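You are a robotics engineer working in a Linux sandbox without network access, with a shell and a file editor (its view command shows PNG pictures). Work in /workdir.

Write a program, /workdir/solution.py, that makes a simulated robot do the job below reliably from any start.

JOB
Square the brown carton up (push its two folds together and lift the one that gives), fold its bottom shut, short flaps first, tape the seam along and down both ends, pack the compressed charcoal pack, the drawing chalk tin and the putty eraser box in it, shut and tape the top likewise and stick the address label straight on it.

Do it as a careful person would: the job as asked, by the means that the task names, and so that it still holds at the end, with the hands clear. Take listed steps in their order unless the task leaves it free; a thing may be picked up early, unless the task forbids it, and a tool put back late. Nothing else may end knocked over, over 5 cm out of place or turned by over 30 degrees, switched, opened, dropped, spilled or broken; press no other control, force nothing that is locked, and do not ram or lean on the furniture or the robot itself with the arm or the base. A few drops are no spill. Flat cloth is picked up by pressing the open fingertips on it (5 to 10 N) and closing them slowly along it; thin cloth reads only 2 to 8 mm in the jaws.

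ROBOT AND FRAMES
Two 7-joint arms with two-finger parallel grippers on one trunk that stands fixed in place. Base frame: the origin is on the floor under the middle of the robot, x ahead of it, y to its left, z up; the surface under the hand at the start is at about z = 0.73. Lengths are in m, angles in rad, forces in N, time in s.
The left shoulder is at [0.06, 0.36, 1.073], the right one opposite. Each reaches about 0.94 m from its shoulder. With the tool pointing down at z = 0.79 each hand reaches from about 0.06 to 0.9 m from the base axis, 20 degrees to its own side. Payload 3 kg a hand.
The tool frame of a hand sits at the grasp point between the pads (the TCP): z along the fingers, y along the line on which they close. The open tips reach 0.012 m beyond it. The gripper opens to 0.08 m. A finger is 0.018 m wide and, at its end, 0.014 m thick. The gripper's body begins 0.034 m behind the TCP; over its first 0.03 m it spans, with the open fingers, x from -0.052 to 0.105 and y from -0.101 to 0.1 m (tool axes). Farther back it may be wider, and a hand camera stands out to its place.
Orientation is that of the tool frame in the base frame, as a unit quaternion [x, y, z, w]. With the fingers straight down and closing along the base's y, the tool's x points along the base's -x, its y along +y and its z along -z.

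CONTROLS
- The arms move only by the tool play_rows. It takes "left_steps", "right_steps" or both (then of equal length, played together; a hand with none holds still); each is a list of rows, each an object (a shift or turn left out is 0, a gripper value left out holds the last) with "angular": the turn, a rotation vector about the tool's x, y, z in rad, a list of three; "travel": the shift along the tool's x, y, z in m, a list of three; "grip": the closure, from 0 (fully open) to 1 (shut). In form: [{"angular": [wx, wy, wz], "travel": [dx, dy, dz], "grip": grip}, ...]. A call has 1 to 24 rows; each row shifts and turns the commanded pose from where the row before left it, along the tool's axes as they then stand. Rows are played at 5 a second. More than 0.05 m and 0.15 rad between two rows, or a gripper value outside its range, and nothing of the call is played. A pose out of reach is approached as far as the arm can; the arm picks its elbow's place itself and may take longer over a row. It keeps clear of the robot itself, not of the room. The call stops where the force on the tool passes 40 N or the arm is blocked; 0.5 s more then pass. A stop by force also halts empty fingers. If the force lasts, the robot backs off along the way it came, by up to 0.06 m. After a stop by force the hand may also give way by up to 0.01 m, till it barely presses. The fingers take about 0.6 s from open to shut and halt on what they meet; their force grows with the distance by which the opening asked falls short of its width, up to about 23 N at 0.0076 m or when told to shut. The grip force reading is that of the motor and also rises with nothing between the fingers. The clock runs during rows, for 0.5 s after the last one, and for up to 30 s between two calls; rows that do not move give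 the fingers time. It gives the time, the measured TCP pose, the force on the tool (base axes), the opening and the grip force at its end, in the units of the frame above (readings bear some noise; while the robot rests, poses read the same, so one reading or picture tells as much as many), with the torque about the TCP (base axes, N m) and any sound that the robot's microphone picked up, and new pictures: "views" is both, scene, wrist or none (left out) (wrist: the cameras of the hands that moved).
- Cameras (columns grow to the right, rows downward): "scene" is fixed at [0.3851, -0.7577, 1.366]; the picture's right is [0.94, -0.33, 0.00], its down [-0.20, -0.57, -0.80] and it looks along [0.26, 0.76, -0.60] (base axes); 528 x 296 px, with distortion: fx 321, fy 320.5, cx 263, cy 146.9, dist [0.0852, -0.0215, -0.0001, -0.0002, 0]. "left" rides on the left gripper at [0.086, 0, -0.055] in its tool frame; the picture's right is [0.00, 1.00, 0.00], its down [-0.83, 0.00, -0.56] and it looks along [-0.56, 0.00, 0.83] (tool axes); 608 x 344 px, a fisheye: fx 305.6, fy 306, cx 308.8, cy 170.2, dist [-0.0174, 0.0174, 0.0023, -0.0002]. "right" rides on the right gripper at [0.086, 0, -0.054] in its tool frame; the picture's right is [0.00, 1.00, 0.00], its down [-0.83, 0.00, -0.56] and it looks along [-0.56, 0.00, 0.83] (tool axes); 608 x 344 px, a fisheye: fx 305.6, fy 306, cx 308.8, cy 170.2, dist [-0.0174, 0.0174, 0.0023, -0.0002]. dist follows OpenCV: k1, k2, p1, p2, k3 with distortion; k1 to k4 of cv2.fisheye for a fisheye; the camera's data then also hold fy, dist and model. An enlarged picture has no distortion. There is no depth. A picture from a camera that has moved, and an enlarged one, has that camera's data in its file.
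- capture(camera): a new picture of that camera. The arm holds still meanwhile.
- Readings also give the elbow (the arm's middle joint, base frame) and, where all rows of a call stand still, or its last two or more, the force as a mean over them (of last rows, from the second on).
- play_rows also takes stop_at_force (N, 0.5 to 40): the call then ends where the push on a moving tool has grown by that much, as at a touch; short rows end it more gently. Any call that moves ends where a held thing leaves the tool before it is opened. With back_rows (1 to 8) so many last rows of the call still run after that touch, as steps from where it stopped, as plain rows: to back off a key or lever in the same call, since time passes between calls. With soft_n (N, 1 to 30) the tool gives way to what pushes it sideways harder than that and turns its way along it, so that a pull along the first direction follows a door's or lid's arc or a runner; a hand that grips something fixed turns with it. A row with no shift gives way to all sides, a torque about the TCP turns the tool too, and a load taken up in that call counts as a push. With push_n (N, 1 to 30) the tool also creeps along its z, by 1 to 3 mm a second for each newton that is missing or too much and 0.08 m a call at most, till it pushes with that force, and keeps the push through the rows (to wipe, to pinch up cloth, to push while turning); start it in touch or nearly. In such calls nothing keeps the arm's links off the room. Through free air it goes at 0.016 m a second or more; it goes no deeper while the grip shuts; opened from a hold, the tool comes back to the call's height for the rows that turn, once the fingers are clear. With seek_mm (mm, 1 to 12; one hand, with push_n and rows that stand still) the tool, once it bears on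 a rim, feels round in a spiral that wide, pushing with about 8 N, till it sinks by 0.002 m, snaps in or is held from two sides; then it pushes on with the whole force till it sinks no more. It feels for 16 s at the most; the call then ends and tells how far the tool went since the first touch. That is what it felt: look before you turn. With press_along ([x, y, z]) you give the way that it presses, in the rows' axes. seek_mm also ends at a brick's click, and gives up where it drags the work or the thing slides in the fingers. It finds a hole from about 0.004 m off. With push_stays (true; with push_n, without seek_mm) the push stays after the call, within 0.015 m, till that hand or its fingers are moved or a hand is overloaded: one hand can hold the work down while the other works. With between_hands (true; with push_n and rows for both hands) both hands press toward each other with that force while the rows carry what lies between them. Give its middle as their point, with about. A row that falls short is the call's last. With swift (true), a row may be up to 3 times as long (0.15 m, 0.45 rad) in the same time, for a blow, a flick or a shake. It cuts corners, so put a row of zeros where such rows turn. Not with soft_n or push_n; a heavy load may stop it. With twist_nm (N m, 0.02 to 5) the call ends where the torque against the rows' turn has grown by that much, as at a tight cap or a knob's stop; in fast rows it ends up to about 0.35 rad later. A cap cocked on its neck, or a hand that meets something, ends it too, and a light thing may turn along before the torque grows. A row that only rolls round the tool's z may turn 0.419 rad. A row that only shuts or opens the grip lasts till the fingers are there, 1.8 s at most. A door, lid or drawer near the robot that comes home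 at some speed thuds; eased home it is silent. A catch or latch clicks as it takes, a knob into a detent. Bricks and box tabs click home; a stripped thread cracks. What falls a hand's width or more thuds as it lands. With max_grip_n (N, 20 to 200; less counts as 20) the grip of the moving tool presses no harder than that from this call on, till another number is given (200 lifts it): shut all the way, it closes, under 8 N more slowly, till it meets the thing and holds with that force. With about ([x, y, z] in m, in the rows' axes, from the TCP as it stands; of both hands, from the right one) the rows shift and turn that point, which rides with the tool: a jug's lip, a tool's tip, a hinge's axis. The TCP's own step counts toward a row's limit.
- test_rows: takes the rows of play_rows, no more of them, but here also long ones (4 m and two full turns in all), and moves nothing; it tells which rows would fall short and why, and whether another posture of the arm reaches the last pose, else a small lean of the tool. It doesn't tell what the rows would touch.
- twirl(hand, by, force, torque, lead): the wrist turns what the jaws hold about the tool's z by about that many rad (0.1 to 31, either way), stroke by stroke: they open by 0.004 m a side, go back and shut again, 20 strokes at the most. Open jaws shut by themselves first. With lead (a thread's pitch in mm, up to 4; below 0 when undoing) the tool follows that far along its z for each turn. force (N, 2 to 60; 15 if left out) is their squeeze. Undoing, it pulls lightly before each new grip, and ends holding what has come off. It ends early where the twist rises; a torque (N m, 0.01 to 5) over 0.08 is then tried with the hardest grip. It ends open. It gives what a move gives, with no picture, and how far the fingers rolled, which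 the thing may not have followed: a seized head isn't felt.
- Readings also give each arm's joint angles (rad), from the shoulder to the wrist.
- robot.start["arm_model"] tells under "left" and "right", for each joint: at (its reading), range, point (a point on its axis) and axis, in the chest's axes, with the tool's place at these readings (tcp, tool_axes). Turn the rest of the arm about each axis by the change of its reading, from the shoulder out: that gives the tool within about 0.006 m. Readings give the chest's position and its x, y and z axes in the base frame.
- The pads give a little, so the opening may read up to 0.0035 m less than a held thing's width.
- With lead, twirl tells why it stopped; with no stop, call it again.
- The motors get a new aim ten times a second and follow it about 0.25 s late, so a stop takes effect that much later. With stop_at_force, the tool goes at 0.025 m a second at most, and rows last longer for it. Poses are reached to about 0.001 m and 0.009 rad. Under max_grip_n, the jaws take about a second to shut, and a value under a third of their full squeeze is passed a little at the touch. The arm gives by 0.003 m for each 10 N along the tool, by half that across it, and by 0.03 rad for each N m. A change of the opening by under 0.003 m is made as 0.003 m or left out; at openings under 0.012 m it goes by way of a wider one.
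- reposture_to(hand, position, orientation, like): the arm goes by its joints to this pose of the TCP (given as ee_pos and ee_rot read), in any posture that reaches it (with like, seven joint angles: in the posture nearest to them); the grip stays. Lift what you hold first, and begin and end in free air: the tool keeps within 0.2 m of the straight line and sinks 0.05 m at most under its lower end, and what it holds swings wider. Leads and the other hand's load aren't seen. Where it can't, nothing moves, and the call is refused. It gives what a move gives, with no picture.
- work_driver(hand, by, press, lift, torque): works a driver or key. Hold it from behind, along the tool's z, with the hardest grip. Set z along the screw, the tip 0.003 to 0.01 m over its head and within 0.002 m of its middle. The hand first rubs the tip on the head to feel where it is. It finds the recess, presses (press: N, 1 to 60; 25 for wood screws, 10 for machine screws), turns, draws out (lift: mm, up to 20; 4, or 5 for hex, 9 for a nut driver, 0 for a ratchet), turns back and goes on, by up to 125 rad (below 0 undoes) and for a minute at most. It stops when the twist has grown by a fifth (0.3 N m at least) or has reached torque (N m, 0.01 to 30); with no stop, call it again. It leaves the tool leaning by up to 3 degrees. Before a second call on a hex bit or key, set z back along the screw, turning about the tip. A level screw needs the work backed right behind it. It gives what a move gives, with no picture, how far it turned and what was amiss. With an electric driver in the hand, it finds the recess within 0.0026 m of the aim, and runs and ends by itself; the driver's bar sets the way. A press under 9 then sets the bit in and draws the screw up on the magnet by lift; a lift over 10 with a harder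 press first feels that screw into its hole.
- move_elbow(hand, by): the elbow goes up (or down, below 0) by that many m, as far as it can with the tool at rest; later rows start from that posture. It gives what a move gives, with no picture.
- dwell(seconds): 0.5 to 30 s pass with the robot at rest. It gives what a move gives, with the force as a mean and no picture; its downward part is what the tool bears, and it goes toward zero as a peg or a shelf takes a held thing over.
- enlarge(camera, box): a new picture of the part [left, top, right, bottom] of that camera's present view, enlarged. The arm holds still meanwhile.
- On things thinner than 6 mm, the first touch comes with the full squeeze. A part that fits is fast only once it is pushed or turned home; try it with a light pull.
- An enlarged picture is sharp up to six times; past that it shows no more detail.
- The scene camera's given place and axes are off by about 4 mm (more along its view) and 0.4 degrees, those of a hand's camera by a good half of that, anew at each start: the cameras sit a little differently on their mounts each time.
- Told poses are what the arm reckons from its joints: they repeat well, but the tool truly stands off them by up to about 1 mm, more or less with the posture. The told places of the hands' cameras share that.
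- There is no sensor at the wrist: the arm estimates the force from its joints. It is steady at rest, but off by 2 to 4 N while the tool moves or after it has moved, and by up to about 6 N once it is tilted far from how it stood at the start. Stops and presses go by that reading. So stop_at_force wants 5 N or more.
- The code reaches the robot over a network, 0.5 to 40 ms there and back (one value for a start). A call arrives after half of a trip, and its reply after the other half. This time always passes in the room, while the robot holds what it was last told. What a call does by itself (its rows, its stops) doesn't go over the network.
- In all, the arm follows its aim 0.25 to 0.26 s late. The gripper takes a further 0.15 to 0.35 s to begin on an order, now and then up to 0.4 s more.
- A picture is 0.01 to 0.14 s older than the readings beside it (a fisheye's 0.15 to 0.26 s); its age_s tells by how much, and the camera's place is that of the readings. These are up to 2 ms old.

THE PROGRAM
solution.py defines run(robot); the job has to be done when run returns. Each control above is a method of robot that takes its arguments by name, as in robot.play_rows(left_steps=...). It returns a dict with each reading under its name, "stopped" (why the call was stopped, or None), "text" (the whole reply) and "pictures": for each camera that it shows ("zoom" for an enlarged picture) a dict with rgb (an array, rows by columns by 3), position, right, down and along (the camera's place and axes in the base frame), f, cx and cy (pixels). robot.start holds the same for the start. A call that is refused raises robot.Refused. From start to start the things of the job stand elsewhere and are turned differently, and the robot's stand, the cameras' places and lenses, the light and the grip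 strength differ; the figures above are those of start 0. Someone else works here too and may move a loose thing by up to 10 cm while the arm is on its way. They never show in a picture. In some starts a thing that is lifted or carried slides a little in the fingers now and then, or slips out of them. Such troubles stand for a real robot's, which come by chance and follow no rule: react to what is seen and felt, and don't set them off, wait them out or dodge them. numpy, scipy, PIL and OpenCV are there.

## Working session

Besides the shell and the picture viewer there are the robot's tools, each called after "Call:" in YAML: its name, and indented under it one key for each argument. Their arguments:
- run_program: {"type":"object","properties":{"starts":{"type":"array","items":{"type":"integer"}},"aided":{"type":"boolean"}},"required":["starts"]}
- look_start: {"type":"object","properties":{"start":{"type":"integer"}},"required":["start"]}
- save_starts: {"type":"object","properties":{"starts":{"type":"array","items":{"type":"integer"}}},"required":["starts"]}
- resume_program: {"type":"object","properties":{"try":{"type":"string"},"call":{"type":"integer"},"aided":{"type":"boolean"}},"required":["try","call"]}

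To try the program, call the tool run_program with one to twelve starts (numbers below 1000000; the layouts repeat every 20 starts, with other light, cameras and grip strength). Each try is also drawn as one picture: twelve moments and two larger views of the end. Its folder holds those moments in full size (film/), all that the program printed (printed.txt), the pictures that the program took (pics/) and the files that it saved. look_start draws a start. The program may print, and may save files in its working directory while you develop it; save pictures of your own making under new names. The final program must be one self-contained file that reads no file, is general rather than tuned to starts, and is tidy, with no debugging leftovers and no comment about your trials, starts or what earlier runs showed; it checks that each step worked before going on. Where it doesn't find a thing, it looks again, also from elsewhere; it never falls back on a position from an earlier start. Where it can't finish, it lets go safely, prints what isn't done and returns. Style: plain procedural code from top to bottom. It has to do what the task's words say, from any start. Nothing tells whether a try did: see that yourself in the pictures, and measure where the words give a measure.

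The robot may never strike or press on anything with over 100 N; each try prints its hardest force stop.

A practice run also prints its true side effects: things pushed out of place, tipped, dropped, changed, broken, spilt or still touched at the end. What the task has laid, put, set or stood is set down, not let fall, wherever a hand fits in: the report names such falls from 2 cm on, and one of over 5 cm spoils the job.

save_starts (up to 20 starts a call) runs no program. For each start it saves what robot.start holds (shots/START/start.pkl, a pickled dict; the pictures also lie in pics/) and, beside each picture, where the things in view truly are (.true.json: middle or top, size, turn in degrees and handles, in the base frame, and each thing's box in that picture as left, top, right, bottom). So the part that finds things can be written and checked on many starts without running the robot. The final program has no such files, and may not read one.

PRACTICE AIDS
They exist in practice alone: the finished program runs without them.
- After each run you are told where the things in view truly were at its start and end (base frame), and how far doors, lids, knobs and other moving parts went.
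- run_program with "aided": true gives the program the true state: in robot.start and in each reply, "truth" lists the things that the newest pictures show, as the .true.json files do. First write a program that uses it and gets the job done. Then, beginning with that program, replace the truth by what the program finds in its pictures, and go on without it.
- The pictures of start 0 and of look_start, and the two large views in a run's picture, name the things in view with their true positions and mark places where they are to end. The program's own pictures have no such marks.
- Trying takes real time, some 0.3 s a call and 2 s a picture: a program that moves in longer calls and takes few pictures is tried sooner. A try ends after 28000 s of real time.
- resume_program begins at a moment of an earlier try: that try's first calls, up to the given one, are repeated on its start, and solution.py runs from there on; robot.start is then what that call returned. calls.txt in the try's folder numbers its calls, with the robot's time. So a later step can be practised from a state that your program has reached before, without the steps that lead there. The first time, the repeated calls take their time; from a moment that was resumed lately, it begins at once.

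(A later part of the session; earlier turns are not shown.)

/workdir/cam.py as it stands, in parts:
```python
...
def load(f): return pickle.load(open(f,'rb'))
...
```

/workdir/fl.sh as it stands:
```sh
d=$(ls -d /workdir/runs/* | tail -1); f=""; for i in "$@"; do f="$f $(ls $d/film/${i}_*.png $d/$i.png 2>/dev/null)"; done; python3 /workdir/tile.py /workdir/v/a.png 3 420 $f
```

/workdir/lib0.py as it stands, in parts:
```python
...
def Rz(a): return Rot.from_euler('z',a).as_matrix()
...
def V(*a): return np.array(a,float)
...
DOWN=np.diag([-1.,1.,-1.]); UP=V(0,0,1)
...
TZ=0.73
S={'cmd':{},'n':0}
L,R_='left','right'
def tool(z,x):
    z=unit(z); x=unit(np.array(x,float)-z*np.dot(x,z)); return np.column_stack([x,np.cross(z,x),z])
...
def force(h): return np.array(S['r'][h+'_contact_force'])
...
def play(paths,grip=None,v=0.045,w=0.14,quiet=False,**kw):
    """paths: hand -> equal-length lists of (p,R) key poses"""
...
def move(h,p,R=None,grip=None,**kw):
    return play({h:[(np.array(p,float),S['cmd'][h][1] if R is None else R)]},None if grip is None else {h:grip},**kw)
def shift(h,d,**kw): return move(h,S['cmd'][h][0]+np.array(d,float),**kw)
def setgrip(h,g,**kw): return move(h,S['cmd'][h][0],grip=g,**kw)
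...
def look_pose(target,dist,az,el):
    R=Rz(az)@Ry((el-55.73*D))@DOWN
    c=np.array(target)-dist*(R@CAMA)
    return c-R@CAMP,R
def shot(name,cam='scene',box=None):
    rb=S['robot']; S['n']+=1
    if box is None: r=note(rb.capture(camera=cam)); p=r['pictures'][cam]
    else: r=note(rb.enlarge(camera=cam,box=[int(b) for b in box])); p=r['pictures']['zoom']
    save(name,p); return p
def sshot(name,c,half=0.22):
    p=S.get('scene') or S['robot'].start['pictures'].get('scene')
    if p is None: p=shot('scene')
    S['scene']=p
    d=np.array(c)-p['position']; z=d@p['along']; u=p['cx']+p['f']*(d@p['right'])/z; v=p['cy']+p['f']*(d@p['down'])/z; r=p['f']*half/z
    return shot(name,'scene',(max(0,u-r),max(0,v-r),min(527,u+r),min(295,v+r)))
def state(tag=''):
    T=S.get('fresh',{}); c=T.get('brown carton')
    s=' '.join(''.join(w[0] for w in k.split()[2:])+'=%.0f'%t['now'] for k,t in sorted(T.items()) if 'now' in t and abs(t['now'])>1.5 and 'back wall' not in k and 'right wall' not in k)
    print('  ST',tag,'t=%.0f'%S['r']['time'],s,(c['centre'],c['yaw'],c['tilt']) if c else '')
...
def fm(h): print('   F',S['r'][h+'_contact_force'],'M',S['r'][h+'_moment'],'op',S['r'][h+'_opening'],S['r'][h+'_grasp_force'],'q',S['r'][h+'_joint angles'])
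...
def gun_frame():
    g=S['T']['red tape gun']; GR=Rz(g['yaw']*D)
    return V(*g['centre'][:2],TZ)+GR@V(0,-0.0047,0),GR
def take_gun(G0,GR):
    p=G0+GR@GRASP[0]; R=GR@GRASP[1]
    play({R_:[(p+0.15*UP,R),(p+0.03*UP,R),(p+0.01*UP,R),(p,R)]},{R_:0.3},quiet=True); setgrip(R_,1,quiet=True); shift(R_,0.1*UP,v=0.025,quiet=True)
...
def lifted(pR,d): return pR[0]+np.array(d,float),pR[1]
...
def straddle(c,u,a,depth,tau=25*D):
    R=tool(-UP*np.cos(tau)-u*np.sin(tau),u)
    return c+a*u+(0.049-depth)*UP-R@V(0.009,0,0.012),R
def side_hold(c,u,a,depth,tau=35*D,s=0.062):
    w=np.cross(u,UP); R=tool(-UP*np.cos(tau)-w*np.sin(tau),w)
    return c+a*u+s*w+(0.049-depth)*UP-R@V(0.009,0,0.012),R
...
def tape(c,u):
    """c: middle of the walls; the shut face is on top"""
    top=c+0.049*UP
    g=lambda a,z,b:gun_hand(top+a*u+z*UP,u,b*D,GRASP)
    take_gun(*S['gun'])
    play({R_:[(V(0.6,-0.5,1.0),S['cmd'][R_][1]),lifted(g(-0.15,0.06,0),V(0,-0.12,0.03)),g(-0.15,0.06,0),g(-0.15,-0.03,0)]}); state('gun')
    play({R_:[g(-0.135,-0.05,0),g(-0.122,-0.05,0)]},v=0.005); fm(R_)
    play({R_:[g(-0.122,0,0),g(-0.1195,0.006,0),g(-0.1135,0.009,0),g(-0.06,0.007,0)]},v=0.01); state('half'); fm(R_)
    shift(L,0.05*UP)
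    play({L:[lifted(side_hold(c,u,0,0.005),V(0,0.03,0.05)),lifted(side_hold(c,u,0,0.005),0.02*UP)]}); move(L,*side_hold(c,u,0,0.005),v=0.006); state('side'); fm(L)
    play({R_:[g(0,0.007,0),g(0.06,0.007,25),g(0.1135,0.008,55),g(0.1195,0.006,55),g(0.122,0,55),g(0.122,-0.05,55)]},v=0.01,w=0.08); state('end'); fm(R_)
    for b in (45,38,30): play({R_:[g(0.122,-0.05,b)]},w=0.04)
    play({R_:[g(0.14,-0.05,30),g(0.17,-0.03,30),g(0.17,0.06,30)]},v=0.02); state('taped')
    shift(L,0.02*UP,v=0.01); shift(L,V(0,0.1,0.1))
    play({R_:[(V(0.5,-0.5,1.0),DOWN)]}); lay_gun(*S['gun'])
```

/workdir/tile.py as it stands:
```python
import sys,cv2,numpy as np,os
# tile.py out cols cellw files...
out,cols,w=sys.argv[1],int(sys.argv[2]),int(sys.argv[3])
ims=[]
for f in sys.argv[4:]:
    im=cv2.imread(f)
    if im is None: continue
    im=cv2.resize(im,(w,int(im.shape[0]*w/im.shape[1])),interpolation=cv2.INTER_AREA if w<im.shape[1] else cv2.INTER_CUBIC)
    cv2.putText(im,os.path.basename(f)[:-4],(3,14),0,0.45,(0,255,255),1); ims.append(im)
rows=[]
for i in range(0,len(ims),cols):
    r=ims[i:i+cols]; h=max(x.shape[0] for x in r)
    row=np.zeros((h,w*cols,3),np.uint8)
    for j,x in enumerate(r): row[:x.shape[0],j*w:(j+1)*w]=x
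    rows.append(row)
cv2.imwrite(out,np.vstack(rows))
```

Call:
resume_program:
  try: "047_start14"
  call: 181
  aided: true

```text
start 14: the program ran to its end; ended at 417 s after 41 calls; force stops 0; side effects: none; picture: runs/049_start14/film.png
truly, at the start (base frame, m): brown carton middle [0.643, -0.105, 0.732], turned -90.0 degrees; compressed charcoal pack middle [0.626, 0.267, 0.76], turned -90.0 degrees; brown carton inside top [0.603, -0.105, 0.813], turned -90.0 degrees; drawing chalk tin middle [0.536, 0.282, 0.759], turned -90.0 degrees; putty eraser box middle [0.546, 0.167, 0.765], turned 0.0 degrees; address label middle [0.76, 0.14, 0.805], turned -90.0 degrees; order board middle [0.581, 0.237, 0.746], turned -90.0 degrees; brown carton front bottom flap middle [0.557, -0.105, 0.732], turned to 0.0 degrees (shut 90.0, open 0.0); brown carton left bottom flap middle [0.561, -0.075, 0.738], turned to 0.0 degrees (shut 90.0, open 0.0); brown carton left wall middle [0.643, -0.075, 0.738], turned to 2.0 degrees (shut 90.0, open 0.0); brown carton back bottom flap middle [0.557, -0.265, 0.741], turned to 0.0 degrees (shut 90.0, open 0.0); brown carton back wall middle [0.643, -0.265, 0.741], turned to 178.0 degrees (shut 90.0, open 0.0); brown carton right bottom flap middle [0.561, -0.295, 0.735], turned to -0.0 degrees (shut 90.0, open 0.0); brown carton right wall middle [0.643, -0.295, 0.735], turned to 2.0 degrees (shut 90.0, open 0.0); brown carton left top flap middle [0.725, -0.075, 0.738], turned to 0.0 degrees (shut 90.0, open 0.0); brown carton front top flap middle [0.729, -0.105, 0.732], turned to 0.0 degrees (shut 90.0, open 0.0)
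truly, at the end (base frame, m): brown carton middle [0.619, -0.264, 0.777], turned 180.0 degrees; compressed charcoal pack middle [0.618, -0.179, 0.745], turned -90.0 degrees; drawing chalk tin middle [0.617, -0.18, 0.768], turned -90.0 degrees; putty eraser box middle [0.618, -0.179, 0.796], turned 90.0 degrees; address label middle [0.76, 0.14, 0.805], turned -90.0 degrees; brown carton back top flap middle [0.617, -0.132, 0.848], turned to 52.7 degrees (shut 90.0, open 0.0); brown carton right top flap middle [0.547, -0.181, 0.821], turned to 88.0 degrees (shut 90.0, open 0.0); brown carton back wall middle [0.617, -0.1, 0.777], turned to 90.9 degrees (shut 90.0, open 0.0); brown carton front top flap middle [0.619, -0.231, 0.848], turned to 52.9 degrees (shut 90.0, open 0.0); brown carton left top flap middle [0.689, -0.183, 0.821], turned to 88.0 degrees (shut 90.0, open 0.0); brown carton right wall middle [0.506, -0.182, 0.777], turned to 89.1 degrees (shut 90.0, open 0.0); brown carton back bottom flap middle [0.617, -0.141, 0.732], turned to 90.0 degrees (shut 90.0, open 0.0); brown carton right bottom flap middle [0.547, -0.181, 0.735], turned to 89.7 degrees (shut 90.0, open 0.0); brown carton left wall middle [0.73, -0.182, 0.777], turned to 89.1 degrees (shut 90.0, open 0.0); brown carton left bottom flap middle [0.689, -0.183, 0.735], turned to 89.7 degrees (shut 90.0, open 0.0); order board middle [0.581, 0.237, 0.746], turned -90.0 degrees
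truly, parts that move: brown carton front bottom flap turns from 90 (shut) to 0 (open) degrees: 0 at the start, 0 to 90.2 on the way, 90 at the end; brown carton left bottom flap turns from 90 (shut) to 0 (open) degrees: 0 at the start, 0 to 89.9 on the way, 89.7 at the end; brown carton left wall turns from 90 (shut) to 0 (open) degrees: 2 at the start, 2 to 89.1 on the way, 89.1 at the end; brown carton back bottom flap turns from 90 (shut) to 0 (open) degrees: 0 at the start, 0 to 90.1 on the way, 90 at the end; brown carton back wall turns from 90 (shut) to 0 (open) degrees: 178 at the start, 90.9 to 178 on the way, 90.9 at the end; brown carton right bottom flap turns from 90 (shut) to 0 (open) degrees: -0 at the start, -0 to 89.9 on the way, 89.7 at the end; brown carton right wall turns from 90 (shut) to 0 (open) degrees: 2 at the start, 2 to 89.1 on the way, 89.1 at the end; brown carton left top flap turns from 90 (shut) to 0 (open) degrees: 0 at the start, 0 to 146.1 on the way, 88 at the end
90 rtf=85 ([0.546, -0.245, 0.777], 139.0, 90)
  ST  t=374 bbf=90 btf=-49 fbf=90 ftf=-49 ltf=88 lw=89 rbf=90 rtf=85 ([0.546, -0.245, 0.777], 139.0, 90)
   F [-1.4, 0.5, 0.7] M [-0.05, 0.25, 0.07] op 0.0032 35.2 q [0.541, 0.145, -0.464, 2.599, 1.953, 0.67, -1.011]
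  ST carried t=382 bbf=90 btf=-49 fbf=90 ftf=-49 lbf=90 ltf=88 lw=89 rbf=90 rtf=85 ([0.619, -0.264, 0.777], 180.0, 90)
   F [-3.0, 1.0, 2.8] M [-0.39, -0.25, -0.1] op 0.0032 35.0 q [0.37, 0.55, -0.55, 2.03, 1.227, 1.278, -0.937]
  ST  t=385 bbf=90 btf=-49 fbf=90 ftf=-49 lbf=90 ltf=88 lw=89 rbf=90 rtf=85 ([0.619, -0.264, 0.777], 180.0, 90)
  ST  t=392 bbf=90 btf=-49 fbf=90 ftf=-49 lbf=90 ltf=88 lw=89 rbf=90 rtf=85 ([0.619, -0.264, 0.777], 180.0, 90)
  ST -45 t=393 bbf=90 btf=-46 fbf=90 ftf=-43 lbf=90 ltf=88 lw=89 rbf=90 rtf=85 ([0.619, -0.264, 0.777], 180.0, 90)
[1.4 0.2 0.9] [1.  0.4 1.5]
  ST -30 t=394 bbf=90 btf=-34 fbf=90 ftf=-32 lbf=90 ltf=88 lw=89 rbf=90 rtf=85 ([0.619, -0.263, 0.777], 180.0, 90)
[-0.1  0.8  0.6] [-0.9 -0.8  0. ]
  ST -15 t=395 bbf=90 btf=-17 fbf=90 ftf=-15 lbf=90 ltf=88 lw=89 rbf=90 rtf=85 ([0.619, -0.263, 0.777], 180.0, 90)
[1.6 1.6 0.2] [-2.1 -1.5  1.3]
  ST 0 t=396 bbf=90 fbf=90 lbf=90 ltf=88 lw=89 rbf=90 rtf=85 ([0.619, -0.263, 0.777], 180.0, 90)
[1.4 2.3 1.1] [0.4 0.5 1.2]
  ST 15 t=397 bbf=90 btf=14 fbf=90 ftf=17 lbf=90 ltf=88 lw=89 rbf=90 rtf=85 ([0.619, -0.263, 0.777], 180.0, 90)
[-0.4  1.7  0.7] [ 1.  -1.8  2.1]
  ST 30 t=398 bbf=90 btf=26 fbf=90 ftf=31 lbf=90 ltf=88 lw=89 rbf=90 rtf=86 ([0.619, -0.264, 0.777], 180.0, 90)
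[2.4 4.  2. ] [-1.  -3.7  1.6]
  ST 45 t=399 bbf=90 btf=41 fbf=90 ftf=44 lbf=90 ltf=88 lw=89 rbf=90 rtf=87 ([0.619, -0.264, 0.777], 180.0, 90)
[2.5 5.  0.4] [-2.3 -3.6  2.3]
  ST 60 t=400 bbf=90 btf=54 fbf=90 ftf=56 lbf=90 ltf=88 lw=89 rbf=90 rtf=88 ([0.619, -0.264, 0.777], 180.0, 90)
[2.1 6.4 2.8] [-3.4 -6.3  4.2]
  ST 75 t=401 bbf=90 btf=70 fbf=90 ftf=72 lbf=90 ltf=89 lw=89 rbf=90 rtf=89 ([0.619, -0.264, 0.777], 180.0, 90)
[2.3 5.9 5.4] [-1.  -6.1  5.8]
  ST 90 t=402 bbf=90 btf=86 fbf=90 ftf=88 lbf=90 ltf=90 lw=89 rbf=90 rtf=90 ([0.619, -0.264, 0.777], 180.0, 90)
[1.4 4.5 6.3] [ 0.9 -2.   7.2]
  ST 94 t=403 bbf=90 btf=90 fbf=90 ftf=90 lbf=90 ltf=90 lw=89 rbf=90 rtf=90 ([0.619, -0.264, 0.777], 180.0, 90)
[0.  4.1 6.9] [-1.8 -2.7  8.1]
  ST rest t=412 bbf=90 btf=53 fbf=90 ftf=53 lbf=90 ltf=88 lw=89 rbf=90 rtf=88 ([0.619, -0.264, 0.777], 180.0, 90)
  ST  t=417 bbf=90 btf=53 ftf=53 lbf=90 ltf=88 lw=89 rbf=90 rtf=88 ([0.619, -0.264, 0.777], 180.0, 90)
```

```bash
cd /workdir; sed -n '262,275p' runs/039_start14/solution.py; sed -n '/^def job/,$p' runs/041_start14/solution.py; sed -n '/^def job/,$p' runs/042_start14/solution.py; tail -2 runs/049_start14/calls.txt; python3 -c "
import cam,json
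st=cam.load('shots/14/start.pkl')
for f in ('left','scene'):
  T=json.load(open('shots/14/pics/000_%s.true.json'%f)); T=T['things'] if isinstance(T,dict) else T
  for t in T:
    if 'label' in t['name']: print(t)
"
```

```text
    c,l,w=stand()
    move(R_,V(0.45,-0.5,1.1),DOWN)
    carry(c,w,V(0.62,-0.18,c[2]),90*D)
    c,l,w=stand(); fold_long(c,l)
    c,l,w=stand(); u=-l
    play({R_:[(V(0.5,-0.5,1.05),DOWN)],L:[(V(0.55,-0.1,1.08),DOWN)]})
    play({L:[straddle(c,u,0.06,-0.1),straddle(c,u,0.06,-0.05)]},{L:0})
    move(L,*straddle(c,u,0.06,0.002),v=0.01); state('held'); fm(L)
    move(R_,V(0.5,-0.68,1.0),DOWN); shot('gun',R_)
    take_gun(*gun_frame()); fm(R_)
    g=lambda a,z,b:gun_hand(c+a*u+(0.049+z)*UP,u,b*D,GRASP)
    play({R_:[(V(0.6,-0.55,1.1),DOWN),lifted(g(-0.16,0.03,0),-0.15*w),g(-0.16,0.03,0),g(-0.14,-0.05,0)]}); fm(R_); gun_truth()
    sshot('s',c,0.3); state()
def job():
    S['hush']=1
    c=V(0.617,-0.18,0.856); u=V(-1,0,0); w=V(0,1,0)
    g=lambda a,z,b:gun_hand(c+a*u+(0.049+z)*UP,u,b*D,GRASP)
    off=pose(R_)[0]-g(-0.09,0.009,0)[0]; S['cmd'][R_]=g(-0.09,0.009,0)
    move(R_,*g(-0.06,0.007,0),v=0.008); state(); print(force(L),force(R_))
    shift(L,0.012*UP,v=0.004); state('left off'); print(force(L),force(R_))
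    play({L:[straddle(c,u,0.08,-0.06),lifted(side_hold(c,u,0.0,-0.06),0.12*w),side_hold(c,u,0.0,-0.02)]}); state()
    shot('l',L)
    move(L,*side_hold(c,u,0.0,0.005),v=0.005); state('side'); print(force(L),force(R_))
    for a,z,b in ((0,0.007,0),(0.06,0.007,25),(0.1135,0.008,55),(0.1195,0.006,55),(0.122,0,55),(0.122,-0.025,55),(0.122,-0.05,55),(0.122,-0.05,45),(0.122,-0.05,38),(0.122,-0.05,30),(0.14,-0.05,30),(0.17,-0.02,30)):
        move(R_,*g(a,z,b),v=0.01,w=0.07); state((a,z,b)); print(force(L),force(R_))
        if (a,z,b) in ((0.06,0.007,25),(0.122,-0.05,55)): sshot('s%d'%b,c+V(0,0,0.05),0.2)
    play({R_:[g(0.17,0.05,30),lifted(g(0.1,0.05,0),-0.3*w)]})
    shift(L,0.1*UP+0.1*w); state()
    sshot('s',c+V(0,0,0.05),0.2); shot('l2',L)
def job():
    S['hush']=1
    c=V(0.617,-0.172,0.856); u=V(-1,0,0); w=V(0,1,0)
    move(R_,V(0.55,-0.6,1.05),DOWN)
    lay_gun(V(0.634,-0.696,TZ)+Rz(10*D)@V(0,-0.0047,0),Rz(10*D))
    move(R_,V(0.3,-0.55,1.05),DOWN)
    sshot('s',c+V(0,0,0.0),0.2)
    move(L,V(0.5,0.05,1.1),DOWN)
    move(R_,V(0.6,-0.5,1.05),DOWN)
    move(R_,*look_pose(c+V(0.11,0,0.03),0.3,135*D,50*D)); shot('far',R_)
    move(R_,V(0.6,-0.5,1.1),DOWN)
221 417.3 s play_rows
222 417.3 s enlarge
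{'name': 'address label', 'centre': [0.76, 0.14, 0.805], 'size': [0.076, 0.114, 0.0], 'yaw': -90.0, 'tilt': 0, 'foot_top_z': [0.804, 0.806], 'box': [195, 177, 268, 247]}
{'name': 'address label', 'centre': [0.76, 0.14, 0.805], 'size': [0.076, 0.114, 0.0], 'yaw': -90.0, 'tilt': 0, 'foot_top_z': [0.804, 0.806], 'box': [213, 73, 246, 94]}
```

```bash
cd /workdir; python3 - <<'E'
s=open('lib0.py').read()
s=s.replace('''    take_gun(*S['gun'])
    play({R_:[(V(0.6,-0.5,1.0),S['cmd'][R_][1]),lifted(g(-0.15,0.06,0),V(0,-0.12,0.03)),g(-0.15,0.06,0),g(-0.15,-0.03,0)]}); state('gun')''','''    play({R_:[(V(0.5,-0.5,1.05),DOWN)],L:[(V(0.55,-0.1,1.05),DOWN)]})
    play({L:[straddle(c,u,0.06,-0.1),straddle(c,u,0.06,-0.05)]},{L:0})
    move(L,*straddle(c,u,0.06,0.002),v=0.01); state('held'); fm(L)
    move(R_,V(0.5,-0.68,1.0),DOWN); shot('gun',R_); S['gun']=gun_frame()
    take_gun(*S['gun'])
    play({R_:[(V(0.6,-0.55,1.05),DOWN),lifted(g(-0.15,0.03,0),V(0,-0.15,0.0)),g(-0.15,0.03,0),g(-0.15,-0.03,0)]}); state('gun')''')
s=s.replace('''    shift(L,0.05*UP)
    play({L:[lifted(side_hold(c,u,0,0.005),V(0,0.03,0.05)),lifted(side_hold(c,u,0,0.005),0.02*UP)]});''','''    shift(L,0.012*UP,v=0.004)
    play({L:[straddle(c,u,0.08,-0.06),lifted(side_hold(c,u,0.0,-0.06),0.12*np.cross(u,UP)),side_hold(c,u,0.0,-0.02)]});''')
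open('lib0.py','w').write(s)
E
cat > e1.py <<'E'
def job():
    S['hush']=1
    c=V(0.618,-0.182,0.777); u=V(-1,0,0)
    tape(c,u)
    move(R_,V(0.3,-0.55,1.05),DOWN)
    sshot('taped',c,0.17)
    move(L,V(0.6,0.1,1.0),DOWN)
    lab=V(0.76,0.14,0.805)
    sshot('lab0',lab,0.12)
    move(L,*look_pose(lab-V(0.04,0,0.01),0.2,0,35*D)); shot('lab1',L)
    move(L,*look_pose(lab-V(0.04,0,0.01),0.22,-70*D,30*D)); shot('lab2',L); shot('lab3',L,(200,80,420,260))
    move(L,V(0.6,0.1,1.0),DOWN)
E
cat lib0.py e1.py > solution.py
```

```text
(no output)
```

Call:
resume_program:
  try: "049_start14"
  call: 221
  aided: true

```text
start 14: the program crashed; ended at 425 s after 5 calls; force stops 0; side effects: parcel back top is still touched; parcel front top is still touched; picture: runs/050_start14/film.png
truly, at the start (base frame, m): brown carton middle [0.643, -0.105, 0.732], turned -90.0 degrees; compressed charcoal pack middle [0.626, 0.267, 0.76], turned -90.0 degrees; brown carton inside top [0.603, -0.105, 0.813], turned -90.0 degrees; drawing chalk tin middle [0.536, 0.282, 0.759], turned -90.0 degrees; putty eraser box middle [0.546, 0.167, 0.765], turned 0.0 degrees; address label middle [0.76, 0.14, 0.805], turned -90.0 degrees; order board middle [0.581, 0.237, 0.746], turned -90.0 degrees; brown carton front bottom flap middle [0.557, -0.105, 0.732], turned to 0.0 degrees (shut 90.0, open 0.0); brown carton left bottom flap middle [0.561, -0.075, 0.738], turned to 0.0 degrees (shut 90.0, open 0.0); brown carton left wall middle [0.643, -0.075, 0.738], turned to 2.0 degrees (shut 90.0, open 0.0); brown carton back bottom flap middle [0.557, -0.265, 0.741], turned to 0.0 degrees (shut 90.0, open 0.0); brown carton back wall middle [0.643, -0.265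, 0.741], turned to 178.0 degrees (shut 90.0, open 0.0); brown carton right bottom flap middle [0.561, -0.295, 0.735], turned to -0.0 degrees (shut 90.0, open 0.0); brown carton right wall middle [0.643, -0.295, 0.735], turned to 2.0 degrees (shut 90.0, open 0.0); brown carton left top flap middle [0.725, -0.075, 0.738], turned to 0.0 degrees (shut 90.0, open 0.0); brown carton front top flap middle [0.729, -0.105, 0.732], turned to 0.0 degrees (shut 90.0, open 0.0)
truly, at the end (base frame, m): brown carton middle [0.619, -0.264, 0.777], turned 180.0 degrees; compressed charcoal pack middle [0.618, -0.179, 0.745], turned -90.0 degrees; drawing chalk tin middle [0.617, -0.18, 0.768], turned -90.0 degrees; putty eraser box middle [0.618, -0.179, 0.796], turned 90.0 degrees; address label middle [0.76, 0.14, 0.805], turned -90.0 degrees; brown carton right top flap middle [0.547, -0.181, 0.82], turned to 89.4 degrees (shut 90.0, open 0.0); brown carton front top flap middle [0.619, -0.223, 0.828], turned to 82.7 degrees (shut 90.0, open 0.0); brown carton back top flap middle [0.617, -0.141, 0.827], turned to 84.1 degrees (shut 90.0, open 0.0); brown carton right wall middle [0.506, -0.182, 0.777], turned to 89.1 degrees (shut 90.0, open 0.0); brown carton right bottom flap middle [0.547, -0.181, 0.735], turned to 89.7 degrees (shut 90.0, open 0.0); brown carton back wall middle [0.617, -0.1, 0.777], turned to 90.9 degrees (shut 90.0, open 0.0); brown carton left top flap middle [0.689, -0.183, 0.82], turned to 89.4 degrees (shut 90.0, open 0.0); brown carton front bottom flap middle [0.619, -0.223, 0.732], turned to 90.0 degrees (shut 90.0, open 0.0); brown carton back bottom flap middle [0.617, -0.141, 0.732], turned to 90.0 degrees (shut 90.0, open 0.0); brown carton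 left bottom flap middle [0.689, -0.183, 0.735], turned to 89.7 degrees (shut 90.0, open 0.0); brown carton left wall middle [0.73, -0.182, 0.777], turned to 89.1 degrees (shut 90.0, open 0.0)
truly, parts that move: brown carton front bottom flap turns from 90 (shut) to 0 (open) degrees: 0 at the start, 0 to 90.2 on the way, 90 at the end; brown carton left bottom flap turns from 90 (shut) to 0 (open) degrees: 0 at the start, 0 to 89.9 on the way, 89.7 at the end; brown carton left wall turns from 90 (shut) to 0 (open) degrees: 2 at the start, 2 to 89.1 on the way, 89.1 at the end; brown carton back bottom flap turns from 90 (shut) to 0 (open) degrees: 0 at the start, 0 to 90.1 on the way, 90 at the end; brown carton back wall turns from 90 (shut) to 0 (open) degrees: 178 at the start, 90.9 to 178 on the way, 90.9 at the end; brown carton right bottom flap turns from 90 (shut) to 0 (open) degrees: -0 at the start, -0 to 89.9 on the way, 89.7 at the end; brown carton right wall turns from 90 (shut) to 0 (open) degrees: 2 at the start, 2 to 89.1 on the way, 89.1 at the end; brown carton left top flap turns from 90 (shut) to 0 (open) degrees: 0 at the start, 0 to 146.1 on the way, 89.4 at the end
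  ST held t=423 bbf=90 btf=84 fbf=90 ftf=82 lbf=90 ltf=89 lw=89 rbf=90 rtf=89 ([0.619, -0.264, 0.777], 180.0, 90)
   F [1.3, -2.1, 9.6] M [0.1, 0.05, 0.17] op 0.0792 0.2 q [1.452, 0.932, -0.686, 1.628, 0.337, 0.49, 0.784]
Traceback (most recent call last):
  File "solution.py", line 7, in run
    try: job()
         ~~~^^
  File "solution.py", line 311, in job
    tape(c,u)
    ~~~~^^^^^
  File "solution.py", line 296, in tape
    move(R_,V(0.5,-0.68,1.0),DOWN); shot('gun',R_); S['gun']=gun_frame()
                                                             ~~~~~~~~~^^
  File "solution.py", line 121, in gun_frame
    g=S['T']['red tape gun']; GR=Rz(g['yaw']*D)
      ~~~~~~^^^^^^^^^^^^^^^^
KeyError: 'red tape gun'
```

```bash
cd /workdir; python3 tile.py v/a.png 2 640 $(ls -d runs/* | tail -1)/{taped,lab0,lab1,lab3}.png
```

```text
[ WARN:0@0.007] global loadsave.cpp:275 findDecoder imread_('runs/050_start14/taped.png'): can't open/read file: check file path/integrity
[ WARN:0@0.007] global loadsave.cpp:275 findDecoder imread_('runs/050_start14/lab0.png'): can't open/read file: check file path/integrity
[ WARN:0@0.007] global loadsave.cpp:275 findDecoder imread_('runs/050_start14/lab1.png'): can't open/read file: check file path/integrity
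[ WARN:0@0.007] global loadsave.cpp:275 findDecoder imread_('runs/050_start14/lab3.png'): can't open/read file: check file path/integrity
Traceback (most recent call last):
  File "/workdir/tile.py", line 16, in <module>
    cv2.imwrite(out,np.vstack(rows))
                    ~~~~~~~~~^^^^^^
ValueError: need at least one array to concatenate
```

View /workdir/v/a.png

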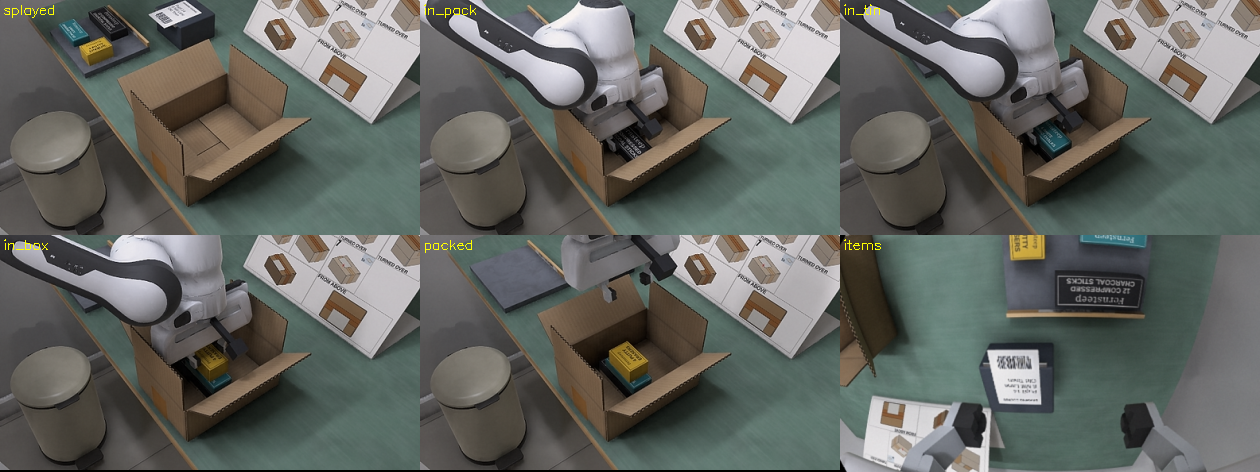

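```bash
cd /workdir; python3 - <<'E'
s=open('lib0.py').read()
s=s.replace("shot('gun',R_); S['gun']=gun_frame()","S['gun']=(V(0.634,-0.696,TZ)+Rz(10*D)@V(0,-0.0047,0),Rz(10*D))")
s=s.replace("move(L,*straddle(c,u,0.06,0.002),v=0.01)","move(L,*straddle(c,u,0.06,0.005),v=0.01)").replace("straddle(c,u,0.06,-0.05)]},{L:0})","straddle(c,u,0.06,-0.05)]},{L:0.2})")
open('lib0.py','w').write(s)
E
cat lib0.py e1.py > solution.py
```

```text
(no output)
```

Call:
resume_program:
  try: "049_start14"
  call: 221
  aided: true

```text
start 14: the program ran to its end; ended at 489 s after 37 calls; force stops 0; side effects: none; picture: runs/051_start14/film.png
truly, at the start (base frame, m): brown carton middle [0.643, -0.105, 0.732], turned -90.0 degrees; compressed charcoal pack middle [0.626, 0.267, 0.76], turned -90.0 degrees; brown carton inside top [0.603, -0.105, 0.813], turned -90.0 degrees; drawing chalk tin middle [0.536, 0.282, 0.759], turned -90.0 degrees; putty eraser box middle [0.546, 0.167, 0.765], turned 0.0 degrees; address label middle [0.76, 0.14, 0.805], turned -90.0 degrees; order board middle [0.581, 0.237, 0.746], turned -90.0 degrees; brown carton front bottom flap middle [0.557, -0.105, 0.732], turned to 0.0 degrees (shut 90.0, open 0.0); brown carton left bottom flap middle [0.561, -0.075, 0.738], turned to 0.0 degrees (shut 90.0, open 0.0); brown carton left wall middle [0.643, -0.075, 0.738], turned to 2.0 degrees (shut 90.0, open 0.0); brown carton back bottom flap middle [0.557, -0.265, 0.741], turned to 0.0 degrees (shut 90.0, open 0.0); brown carton back wall middle [0.643, -0.265, 0.741], turned to 178.0 degrees (shut 90.0, open 0.0); brown carton right bottom flap middle [0.561, -0.295, 0.735], turned to -0.0 degrees (shut 90.0,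 open 0.0); brown carton right wall middle [0.643, -0.295, 0.735], turned to 2.0 degrees (shut 90.0, open 0.0); brown carton left top flap middle [0.725, -0.075, 0.738], turned to 0.0 degrees (shut 90.0, open 0.0); brown carton front top flap middle [0.729, -0.105, 0.732], turned to 0.0 degrees (shut 90.0, open 0.0)
truly, at the end (base frame, m): brown carton middle [0.62, -0.263, 0.777], turned 180.0 degrees; address label middle [0.76, 0.14, 0.805], turned -90.0 degrees; order board middle [0.581, 0.237, 0.746], turned -90.0 degrees; brown carton back top flap middle [0.618, -0.14, 0.823], turned to 90.3 degrees (shut 90.0, open 0.0); brown carton back wall middle [0.618, -0.1, 0.777], turned to 90.9 degrees (shut 90.0, open 0.0); label feeder middle [0.786, 0.14, 0.767], turned -90.0 degrees; brown carton right top flap middle [0.548, -0.181, 0.819], turned to 90.0 degrees (shut 90.0, open 0.0); brown carton left top flap middle [0.69, -0.182, 0.819], turned to 90.0 degrees (shut 90.0, open 0.0); brown carton back bottom flap middle [0.618, -0.14, 0.732], turned to 90.0 degrees (shut 90.0, open 0.0); brown carton front top flap middle [0.62, -0.223, 0.823], turned to 90.2 degrees (shut 90.0, open 0.0); brown carton right wall middle [0.507, -0.181, 0.777], turned to 89.1 degrees (shut 90.0, open 0.0); brown carton left wall middle [0.731, -0.182, 0.777], turned to 89.1 degrees (shut 90.0, open 0.0)
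truly, parts that move: brown carton front bottom flap turns from 90 (shut) to 0 (open) degrees: 0 at the start, 0 to 0 on the way, 0 at the end; brown carton left bottom flap turns from 90 (shut) to 0 (open) degrees: 0 at the start, 0 to 0 on the way, 0 at the end; brown carton left wall turns from 90 (shut) to 0 (open) degrees: 2 at the start, 2 to 89.1 on the way, 89.1 at the end; brown carton back bottom flap turns from 90 (shut) to 0 (open) degrees: 0 at the start, 0 to 90 on the way, 90 at the end; brown carton back wall turns from 90 (shut) to 0 (open) degrees: 178 at the start, 90.9 to 178 on the way, 90.9 at the end; brown carton right bottom flap turns from 90 (shut) to 0 (open) degrees: -0 at the start, -0 to -0 on the way, -0 at the end; brown carton right wall turns from 90 (shut) to 0 (open) degrees: 2 at the start, 2 to 89.1 on the way, 89.1 at the end; brown carton left top flap turns from 90 (shut) to 0 (open) degrees: 0 at the start, 0 to 90 on the way, 90 at the end
  ST held t=423 btf=87 ftf=86 ltf=90 rtf=90 ([0.619, -0.264, 0.777], 180.0, 90)
   F [1.2, -0.7, 10.1] M [0.04, 0.28, 0.16] op 0.0628 0.0 q [1.447, 0.932, -0.679, 1.634, 0.342, 0.482, 0.777]
  ST gun t=437 btf=88 ftf=88 ltf=90 rtf=90 ([0.619, -0.264, 0.777], 180.0, 90)
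   F [0.0, 2.2, -2.6] M [0.02, -0.66, -0.17] op 0.022 35.1 q [0.082, 0.923, -0.176, 1.36, 1.662, 1.681, 0.859]
TEXT ['heard: rip']
  ST half t=442 btf=90 ftf=90 ltf=90 rtf=90 ([0.618, -0.264, 0.777], 180.0, 90)
   F [-0.2, 1.3, 7.0] M [-0.01, 0.06, -0.13] op 0.022 35.2 q [0.122, 0.632, -0.202, 1.703, 1.63, 1.684, 0.824]
  ST side t=450 btf=90 ftf=90 ltf=90 rtf=90 ([0.618, -0.264, 0.777], 180.0, 90)
   F [0.7, 0.9, 7.6] M [-0.06, 0.09, 0.09] op 0.0636 0.1 q [0.18, 0.866, 0.567, 1.689, 0.298, 0.367, -1.332]
TEXT ['heard: rip, rip, rip, rip']
TEXT ['heard: rip, rip']
  ST end t=459 btf=90 ftf=90 ltf=90 rtf=90 ([0.618, -0.264, 0.777], 180.0, 90)
   F [-5.1, 1.8, -0.9] M [-0.48, 0.46, -0.14] op 0.022 34.7 q [0.113, 0.225, -0.195, 2.761, 1.499, 1.627, -0.785]
TEXT ['heard: snap']
  ST taped t=466 btf=90 ftf=90 ltf=90 rtf=90 ([0.62, -0.263, 0.777], 180.0, 90)
```

```bash
cd /workdir; python3 tile.py v/a.png 2 640 $(ls -d runs/* | tail -1)/{taped,lab0,lab1,lab3}.png
```

```text
(no output)
```

View /workdir/v/a.png

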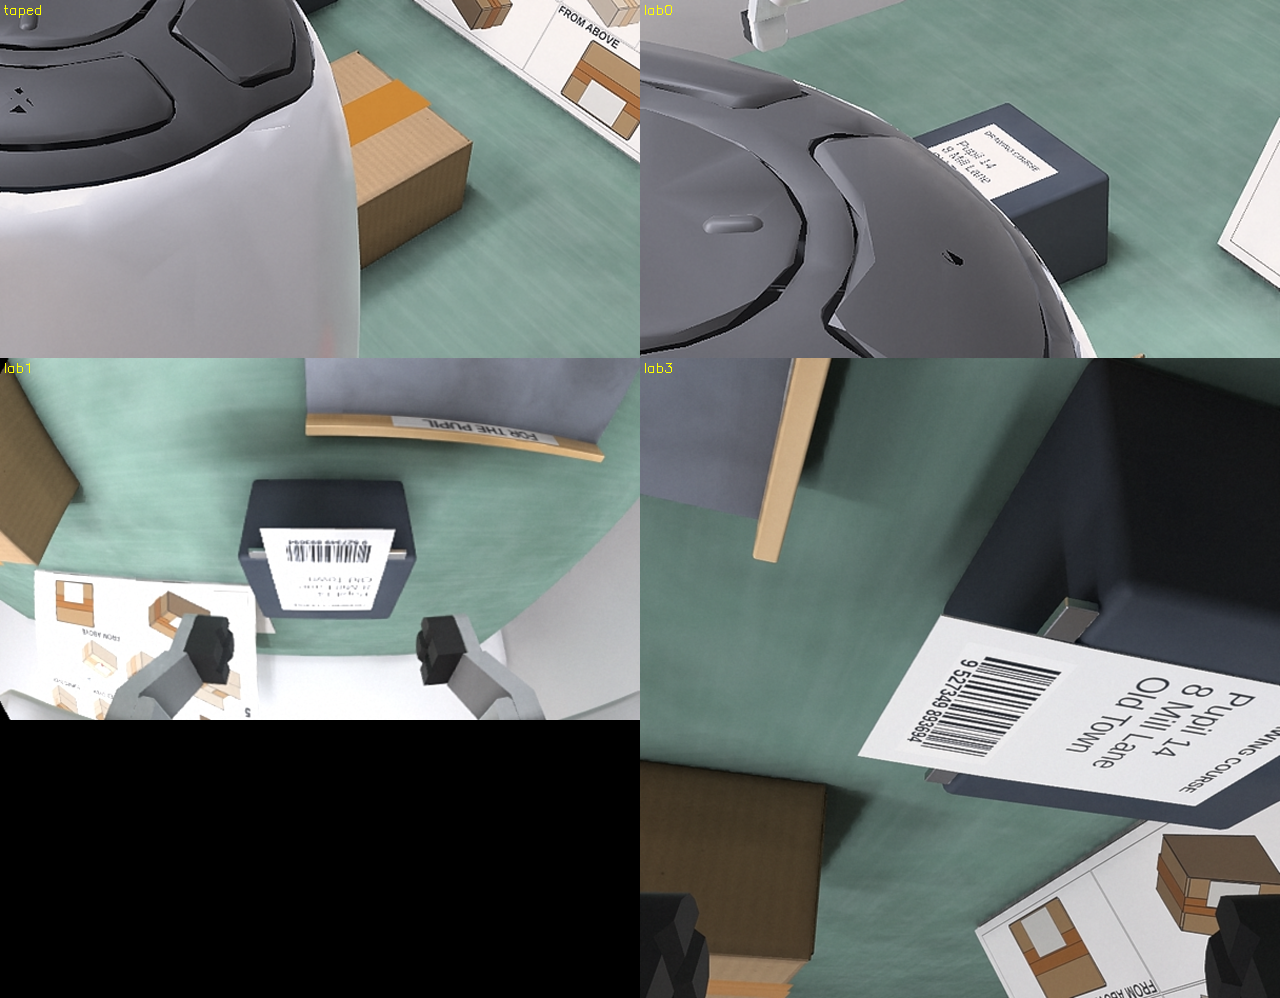

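```bash
cd /workdir; tail -1 runs/051_start14/calls.txt; cat > e1.py <<'E'
def label_grip(lab,f,gam,inn=0.013):
    R=tool(f*np.cos(gam)-UP*np.sin(gam),np.cross(f,UP))
    return lab-(0.057-inn)*f-0.012*R[:,2],R
def job():
    S['hush']=1
    lab=V(0.76,0.14,0.805); f=V(1,0,0)
    move(R_,V(0.22,-0.55,1.0),DOWN)
    p,R=label_grip(lab,f,48*D)
    play({L:[(p-0.1*R[:,2]+0.03*UP,R),(p-0.04*R[:,2],R)]},{L:0.55}); shot('a',L)
    move(L,p,v=0.01); fm(L); sshot('b',lab,0.13)
    setgrip(L,1); fm(L); sshot('c',lab,0.13); shot('c2',L)
    for k in range(4):
        shift(L,V(-0.012,0,0.009),v=0.005); fm(L); print(S['fresh'].get('address label'))
        if k in (1,3): sshot('d%d'%k,lab,0.13)
    shift(L,V(-0.05,0,0.06),v=0.01); fm(L); sshot('e',lab+V(-0.06,0,0.08),0.13); shot('f',L); print(S['fresh'].get('address label'))
E
cat lib0.py e1.py > solution.py
```

```text
258 488.9 s play_rows
```

Call:
resume_program:
  try: "051_start14"
  call: 258
  aided: true

```text
start 14: the program ran to its end; ended at 504 s after 18 calls; force stops 0; side effects: parcel label is still touched; picture: runs/052_start14/film.png
truly, at the start (base frame, m): brown carton middle [0.643, -0.105, 0.732], turned -90.0 degrees; compressed charcoal pack middle [0.626, 0.267, 0.76], turned -90.0 degrees; brown carton inside top [0.603, -0.105, 0.813], turned -90.0 degrees; drawing chalk tin middle [0.536, 0.282, 0.759], turned -90.0 degrees; putty eraser box middle [0.546, 0.167, 0.765], turned 0.0 degrees; address label middle [0.76, 0.14, 0.805], turned -90.0 degrees; order board middle [0.581, 0.237, 0.746], turned -90.0 degrees; brown carton front bottom flap middle [0.557, -0.105, 0.732], turned to 0.0 degrees (shut 90.0, open 0.0); brown carton left bottom flap middle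 [0.561, -0.075, 0.738], turned to 0.0 degrees (shut 90.0, open 0.0); brown carton left wall middle [0.643, -0.075, 0.738], turned to 2.0 degrees (shut 90.0, open 0.0); brown carton back bottom flap middle [0.557, -0.265, 0.741], turned to 0.0 degrees (shut 90.0, open 0.0); brown carton back wall middle [0.643, -0.265, 0.741], turned to 178.0 degrees (shut 90.0, open 0.0); brown carton right bottom flap middle [0.561, -0.295, 0.735], turned to -0.0 degrees (shut 90.0, open 0.0); brown carton right wall middle [0.643, -0.295, 0.735], turned to 2.0 degrees (shut 90.0, open 0.0); brown carton left top flap middle [0.725, -0.075, 0.738], turned to 0.0 degrees (shut 90.0, open 0.0); brown carton front top flap middle [0.729, -0.105, 0.732], turned to 0.0 degrees (shut 90.0, open 0.0)
truly, at the end (base frame, m): brown carton middle [0.62, -0.263, 0.777], turned 180.0 degrees; address label middle [0.645, 0.139, 0.86], turned -91.0 degrees; order board middle [0.581, 0.237, 0.746], turned -90.0 degrees; label feeder middle [0.786, 0.14, 0.767], turned -90.0 degrees; brown carton back wall middle [0.618, -0.1, 0.777], turned to 90.9 degrees (shut 90.0, open 0.0); brown carton back top flap middle [0.618, -0.14, 0.823], turned to 90.3 degrees (shut 90.0, open 0.0); brown carton right top flap middle [0.548, -0.181, 0.819], turned to 90.0 degrees (shut 90.0, open 0.0); brown carton left top flap middle [0.69, -0.182, 0.819], turned to 90.0 degrees (shut 90.0, open 0.0); brown carton right wall middle [0.507, -0.181, 0.777], turned to 89.1 degrees (shut 90.0, open 0.0); brown carton front top flap middle [0.62, -0.223, 0.823], turned to 90.2 degrees (shut 90.0, open 0.0)
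truly, parts that move: brown carton front bottom flap turns from 90 (shut) to 0 (open) degrees: 0 at the start, 0 to 0 on the way, 0 at the end; brown carton left bottom flap turns from 90 (shut) to 0 (open) degrees: 0 at the start, 0 to 0 on the way, 0 at the end; brown carton left wall turns from 90 (shut) to 0 (open) degrees: 2 at the start, 2 to 2 on the way, 2 at the end; brown carton back bottom flap turns from 90 (shut) to 0 (open) degrees: 0 at the start, 0 to 0 on the way, 0 at the end; brown carton back wall turns from 90 (shut) to 0 (open) degrees: 178 at the start, 90.9 to 178 on the way, 90.9 at the end; brown carton right bottom flap turns from 90 (shut) to 0 (open) degrees: -0 at the start, -0 to -0 on the way, -0 at the end; brown carton right wall turns from 90 (shut) to 0 (open) degrees: 2 at the start, 2 to 89.1 on the way, 89.1 at the end; brown carton left top flap turns from 90 (shut) to 0 (open) degrees: 0 at the start, 0 to 90 on the way, 90 at the end
   F [1.3, -0.7, 1.6] M [0.09, 0.13, 0.08] op 0.0356 0.0 q [0.81, 0.826, -0.424, 2.026, 0.284, -0.3, 1.883]
   F [-0.6, 4.1, 19.3] M [0.25, -0.45, 0.16] op 0.0044 35.1 q [0.822, 0.819, -0.436, 2.035, 0.291, -0.325, 1.883]
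   F [5.9, -0.4, 11.1] M [0.3, -0.41, 0.03] op 0.0016 35.0 q [0.848, 0.789, -0.449, 2.077, 0.304, -0.33, 1.873]
{'name': 'address label', 'centre': [0.747, 0.139, 0.828], 'size': [0.076, 0.114, 0.0], 'yaw': -91.0, 'tilt': 39, 'foot_top_z': [0.805, 0.852]}
   F [1.9, -0.1, 1.2] M [0.06, 0.15, 0.04] op 0.0 34.9 q [0.831, 0.745, -0.387, 2.112, 0.442, -0.326, 1.724]
{'name': 'address label', 'centre': [0.736, 0.139, 0.814], 'size': [0.076, 0.114, 0.0], 'yaw': -91.0, 'tilt': 21, 'foot_top_z': [0.799, 0.829]}
   F [1.7, -0.6, 1.3] M [0.12, 0.2, 0.03] op 0.0 35.0 q [0.86, 0.705, -0.401, 2.161, 0.459, -0.332, 1.716]
{'name': 'address label', 'centre': [0.726, 0.138, 0.821], 'size': [0.076, 0.114, 0.0], 'yaw': -91.0, 'tilt': 5, 'foot_top_z': [0.805, 0.838]}
   F [2.8, 0.5, 1.4] M [0.04, 0.14, 0.0] op 0.0 35.4 q [0.892, 0.667, -0.417, 2.206, 0.476, -0.337, 1.705]
{'name': 'address label', 'centre': [0.713, 0.139, 0.826], 'size': [0.076, 0.114, 0.0], 'yaw': -91.0, 'tilt': 19, 'foot_top_z': [0.804, 0.847]}
   F [1.4, -0.3, -0.2] M [0.1, -0.04, 0.03] op 0.0 35.2 q [1.175, 0.471, -0.621, 2.393, 0.625, -0.288, 1.599]
{'name': 'address label', 'centre': [0.645, 0.139, 0.86], 'size': [0.076, 0.114, 0.0], 'yaw': -91.0, 'tilt': 57, 'foot_top_z': [0.813, 0.907]}
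```

```bash
cd /workdir; sh fl.sh a b c c2 d1 d3 e f
```

```text
(no output)
```

View /workdir/v/a.png

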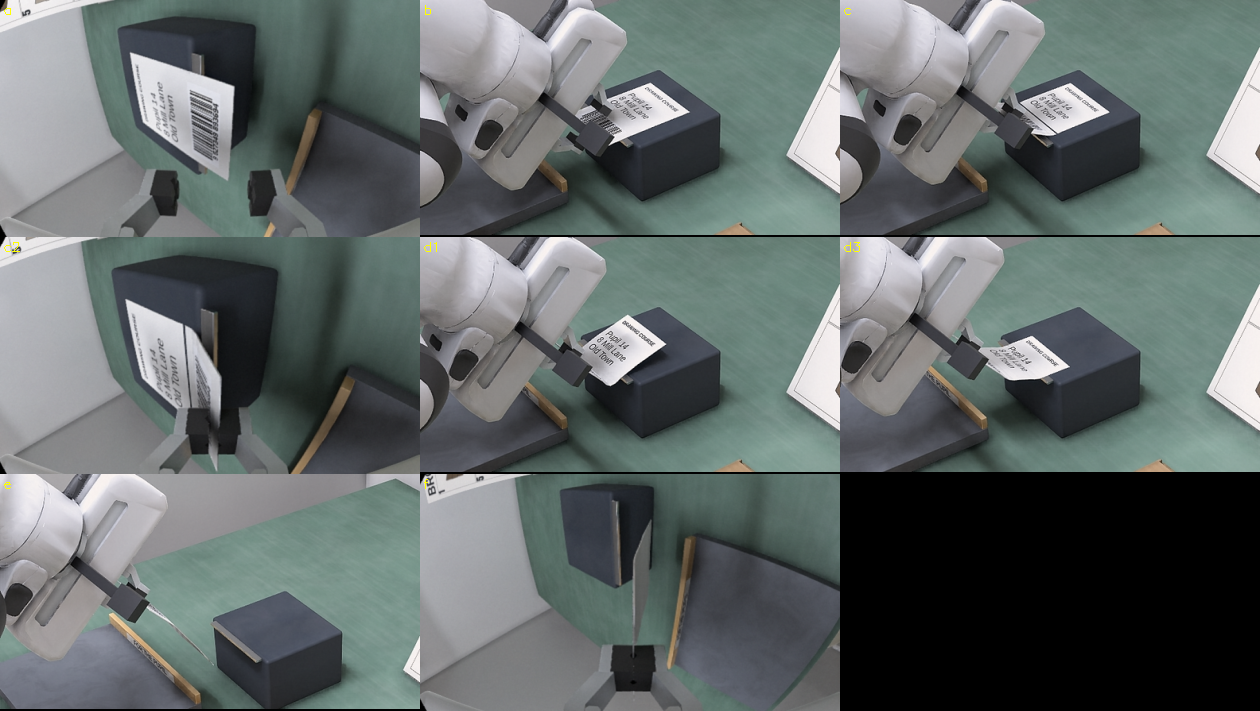

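```bash
cd /workdir; cat > e1.py <<'E'
def label_pose(hinge,f,gam,back=0.018):
    R=tool(f*np.cos(gam*D)-UP*np.sin(gam*D),np.cross(UP,f))
    return hinge-(back+0.012)*R[:,2],R
def lab(): 
    t=S['fresh'].get('address label'); print('   label',t and (t['centre'],t['yaw'],t['tilt'],t['foot_top_z']),force(L))
def job():
    S['hush']=1
    lb=V(0.76,0.14,0.805); f=V(1,0,0)
    move(R_,V(0.22,-0.55,1.0),DOWN)
    p,R=label_pose(lb-0.019*f,f,48)
    play({L:[(p-0.1*R[:,2]+0.03*UP,R),(p-0.04*R[:,2],R)]},{L:0.1})
    move(L,p,v=0.01); sshot('a',lb,0.13)
    setgrip(L,1); fm(L); sshot('b',lb,0.13); lab()
    for k in range(4):
        shift(L,V(-0.005,0,0.015),v=0.005); lab()
    shift(L,V(-0.05,0,0.06),v=0.02); lab()
    T=V(0.619+0.057,-0.182+0.04,0.8255)
    def lay(al,gam,up=0): return label_pose(T+0.076*(-f*np.cos(al*D)+UP*np.sin(al*D))+up*UP,f,gam)
    play({L:[lay(38,25,0.08),lay(38,25,0.015)]}); sshot('c',T,0.13); lab(); shot('c2',L)
    move(L,*lay(38,25),v=0.005); lab()
    for al,gam in ((30,30),(20,38),(10,47),(0,55)):
        move(L,*lay(al,gam),v=0.008,w=0.05); lab()
    sshot('d',T,0.13)
    setgrip(L,0.8); lab(); sshot('e',T,0.13)
    for k in range(3):
        shift(L,V(-0.012,0,0.006),v=0.004); lab()
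    sshot('f',T,0.13)
    shift(L,V(-0.05,0.0,0.05)); lab(); sshot('g',T,0.13)
E
cat lib0.py e1.py > solution.py
```

```text
(no output)
```

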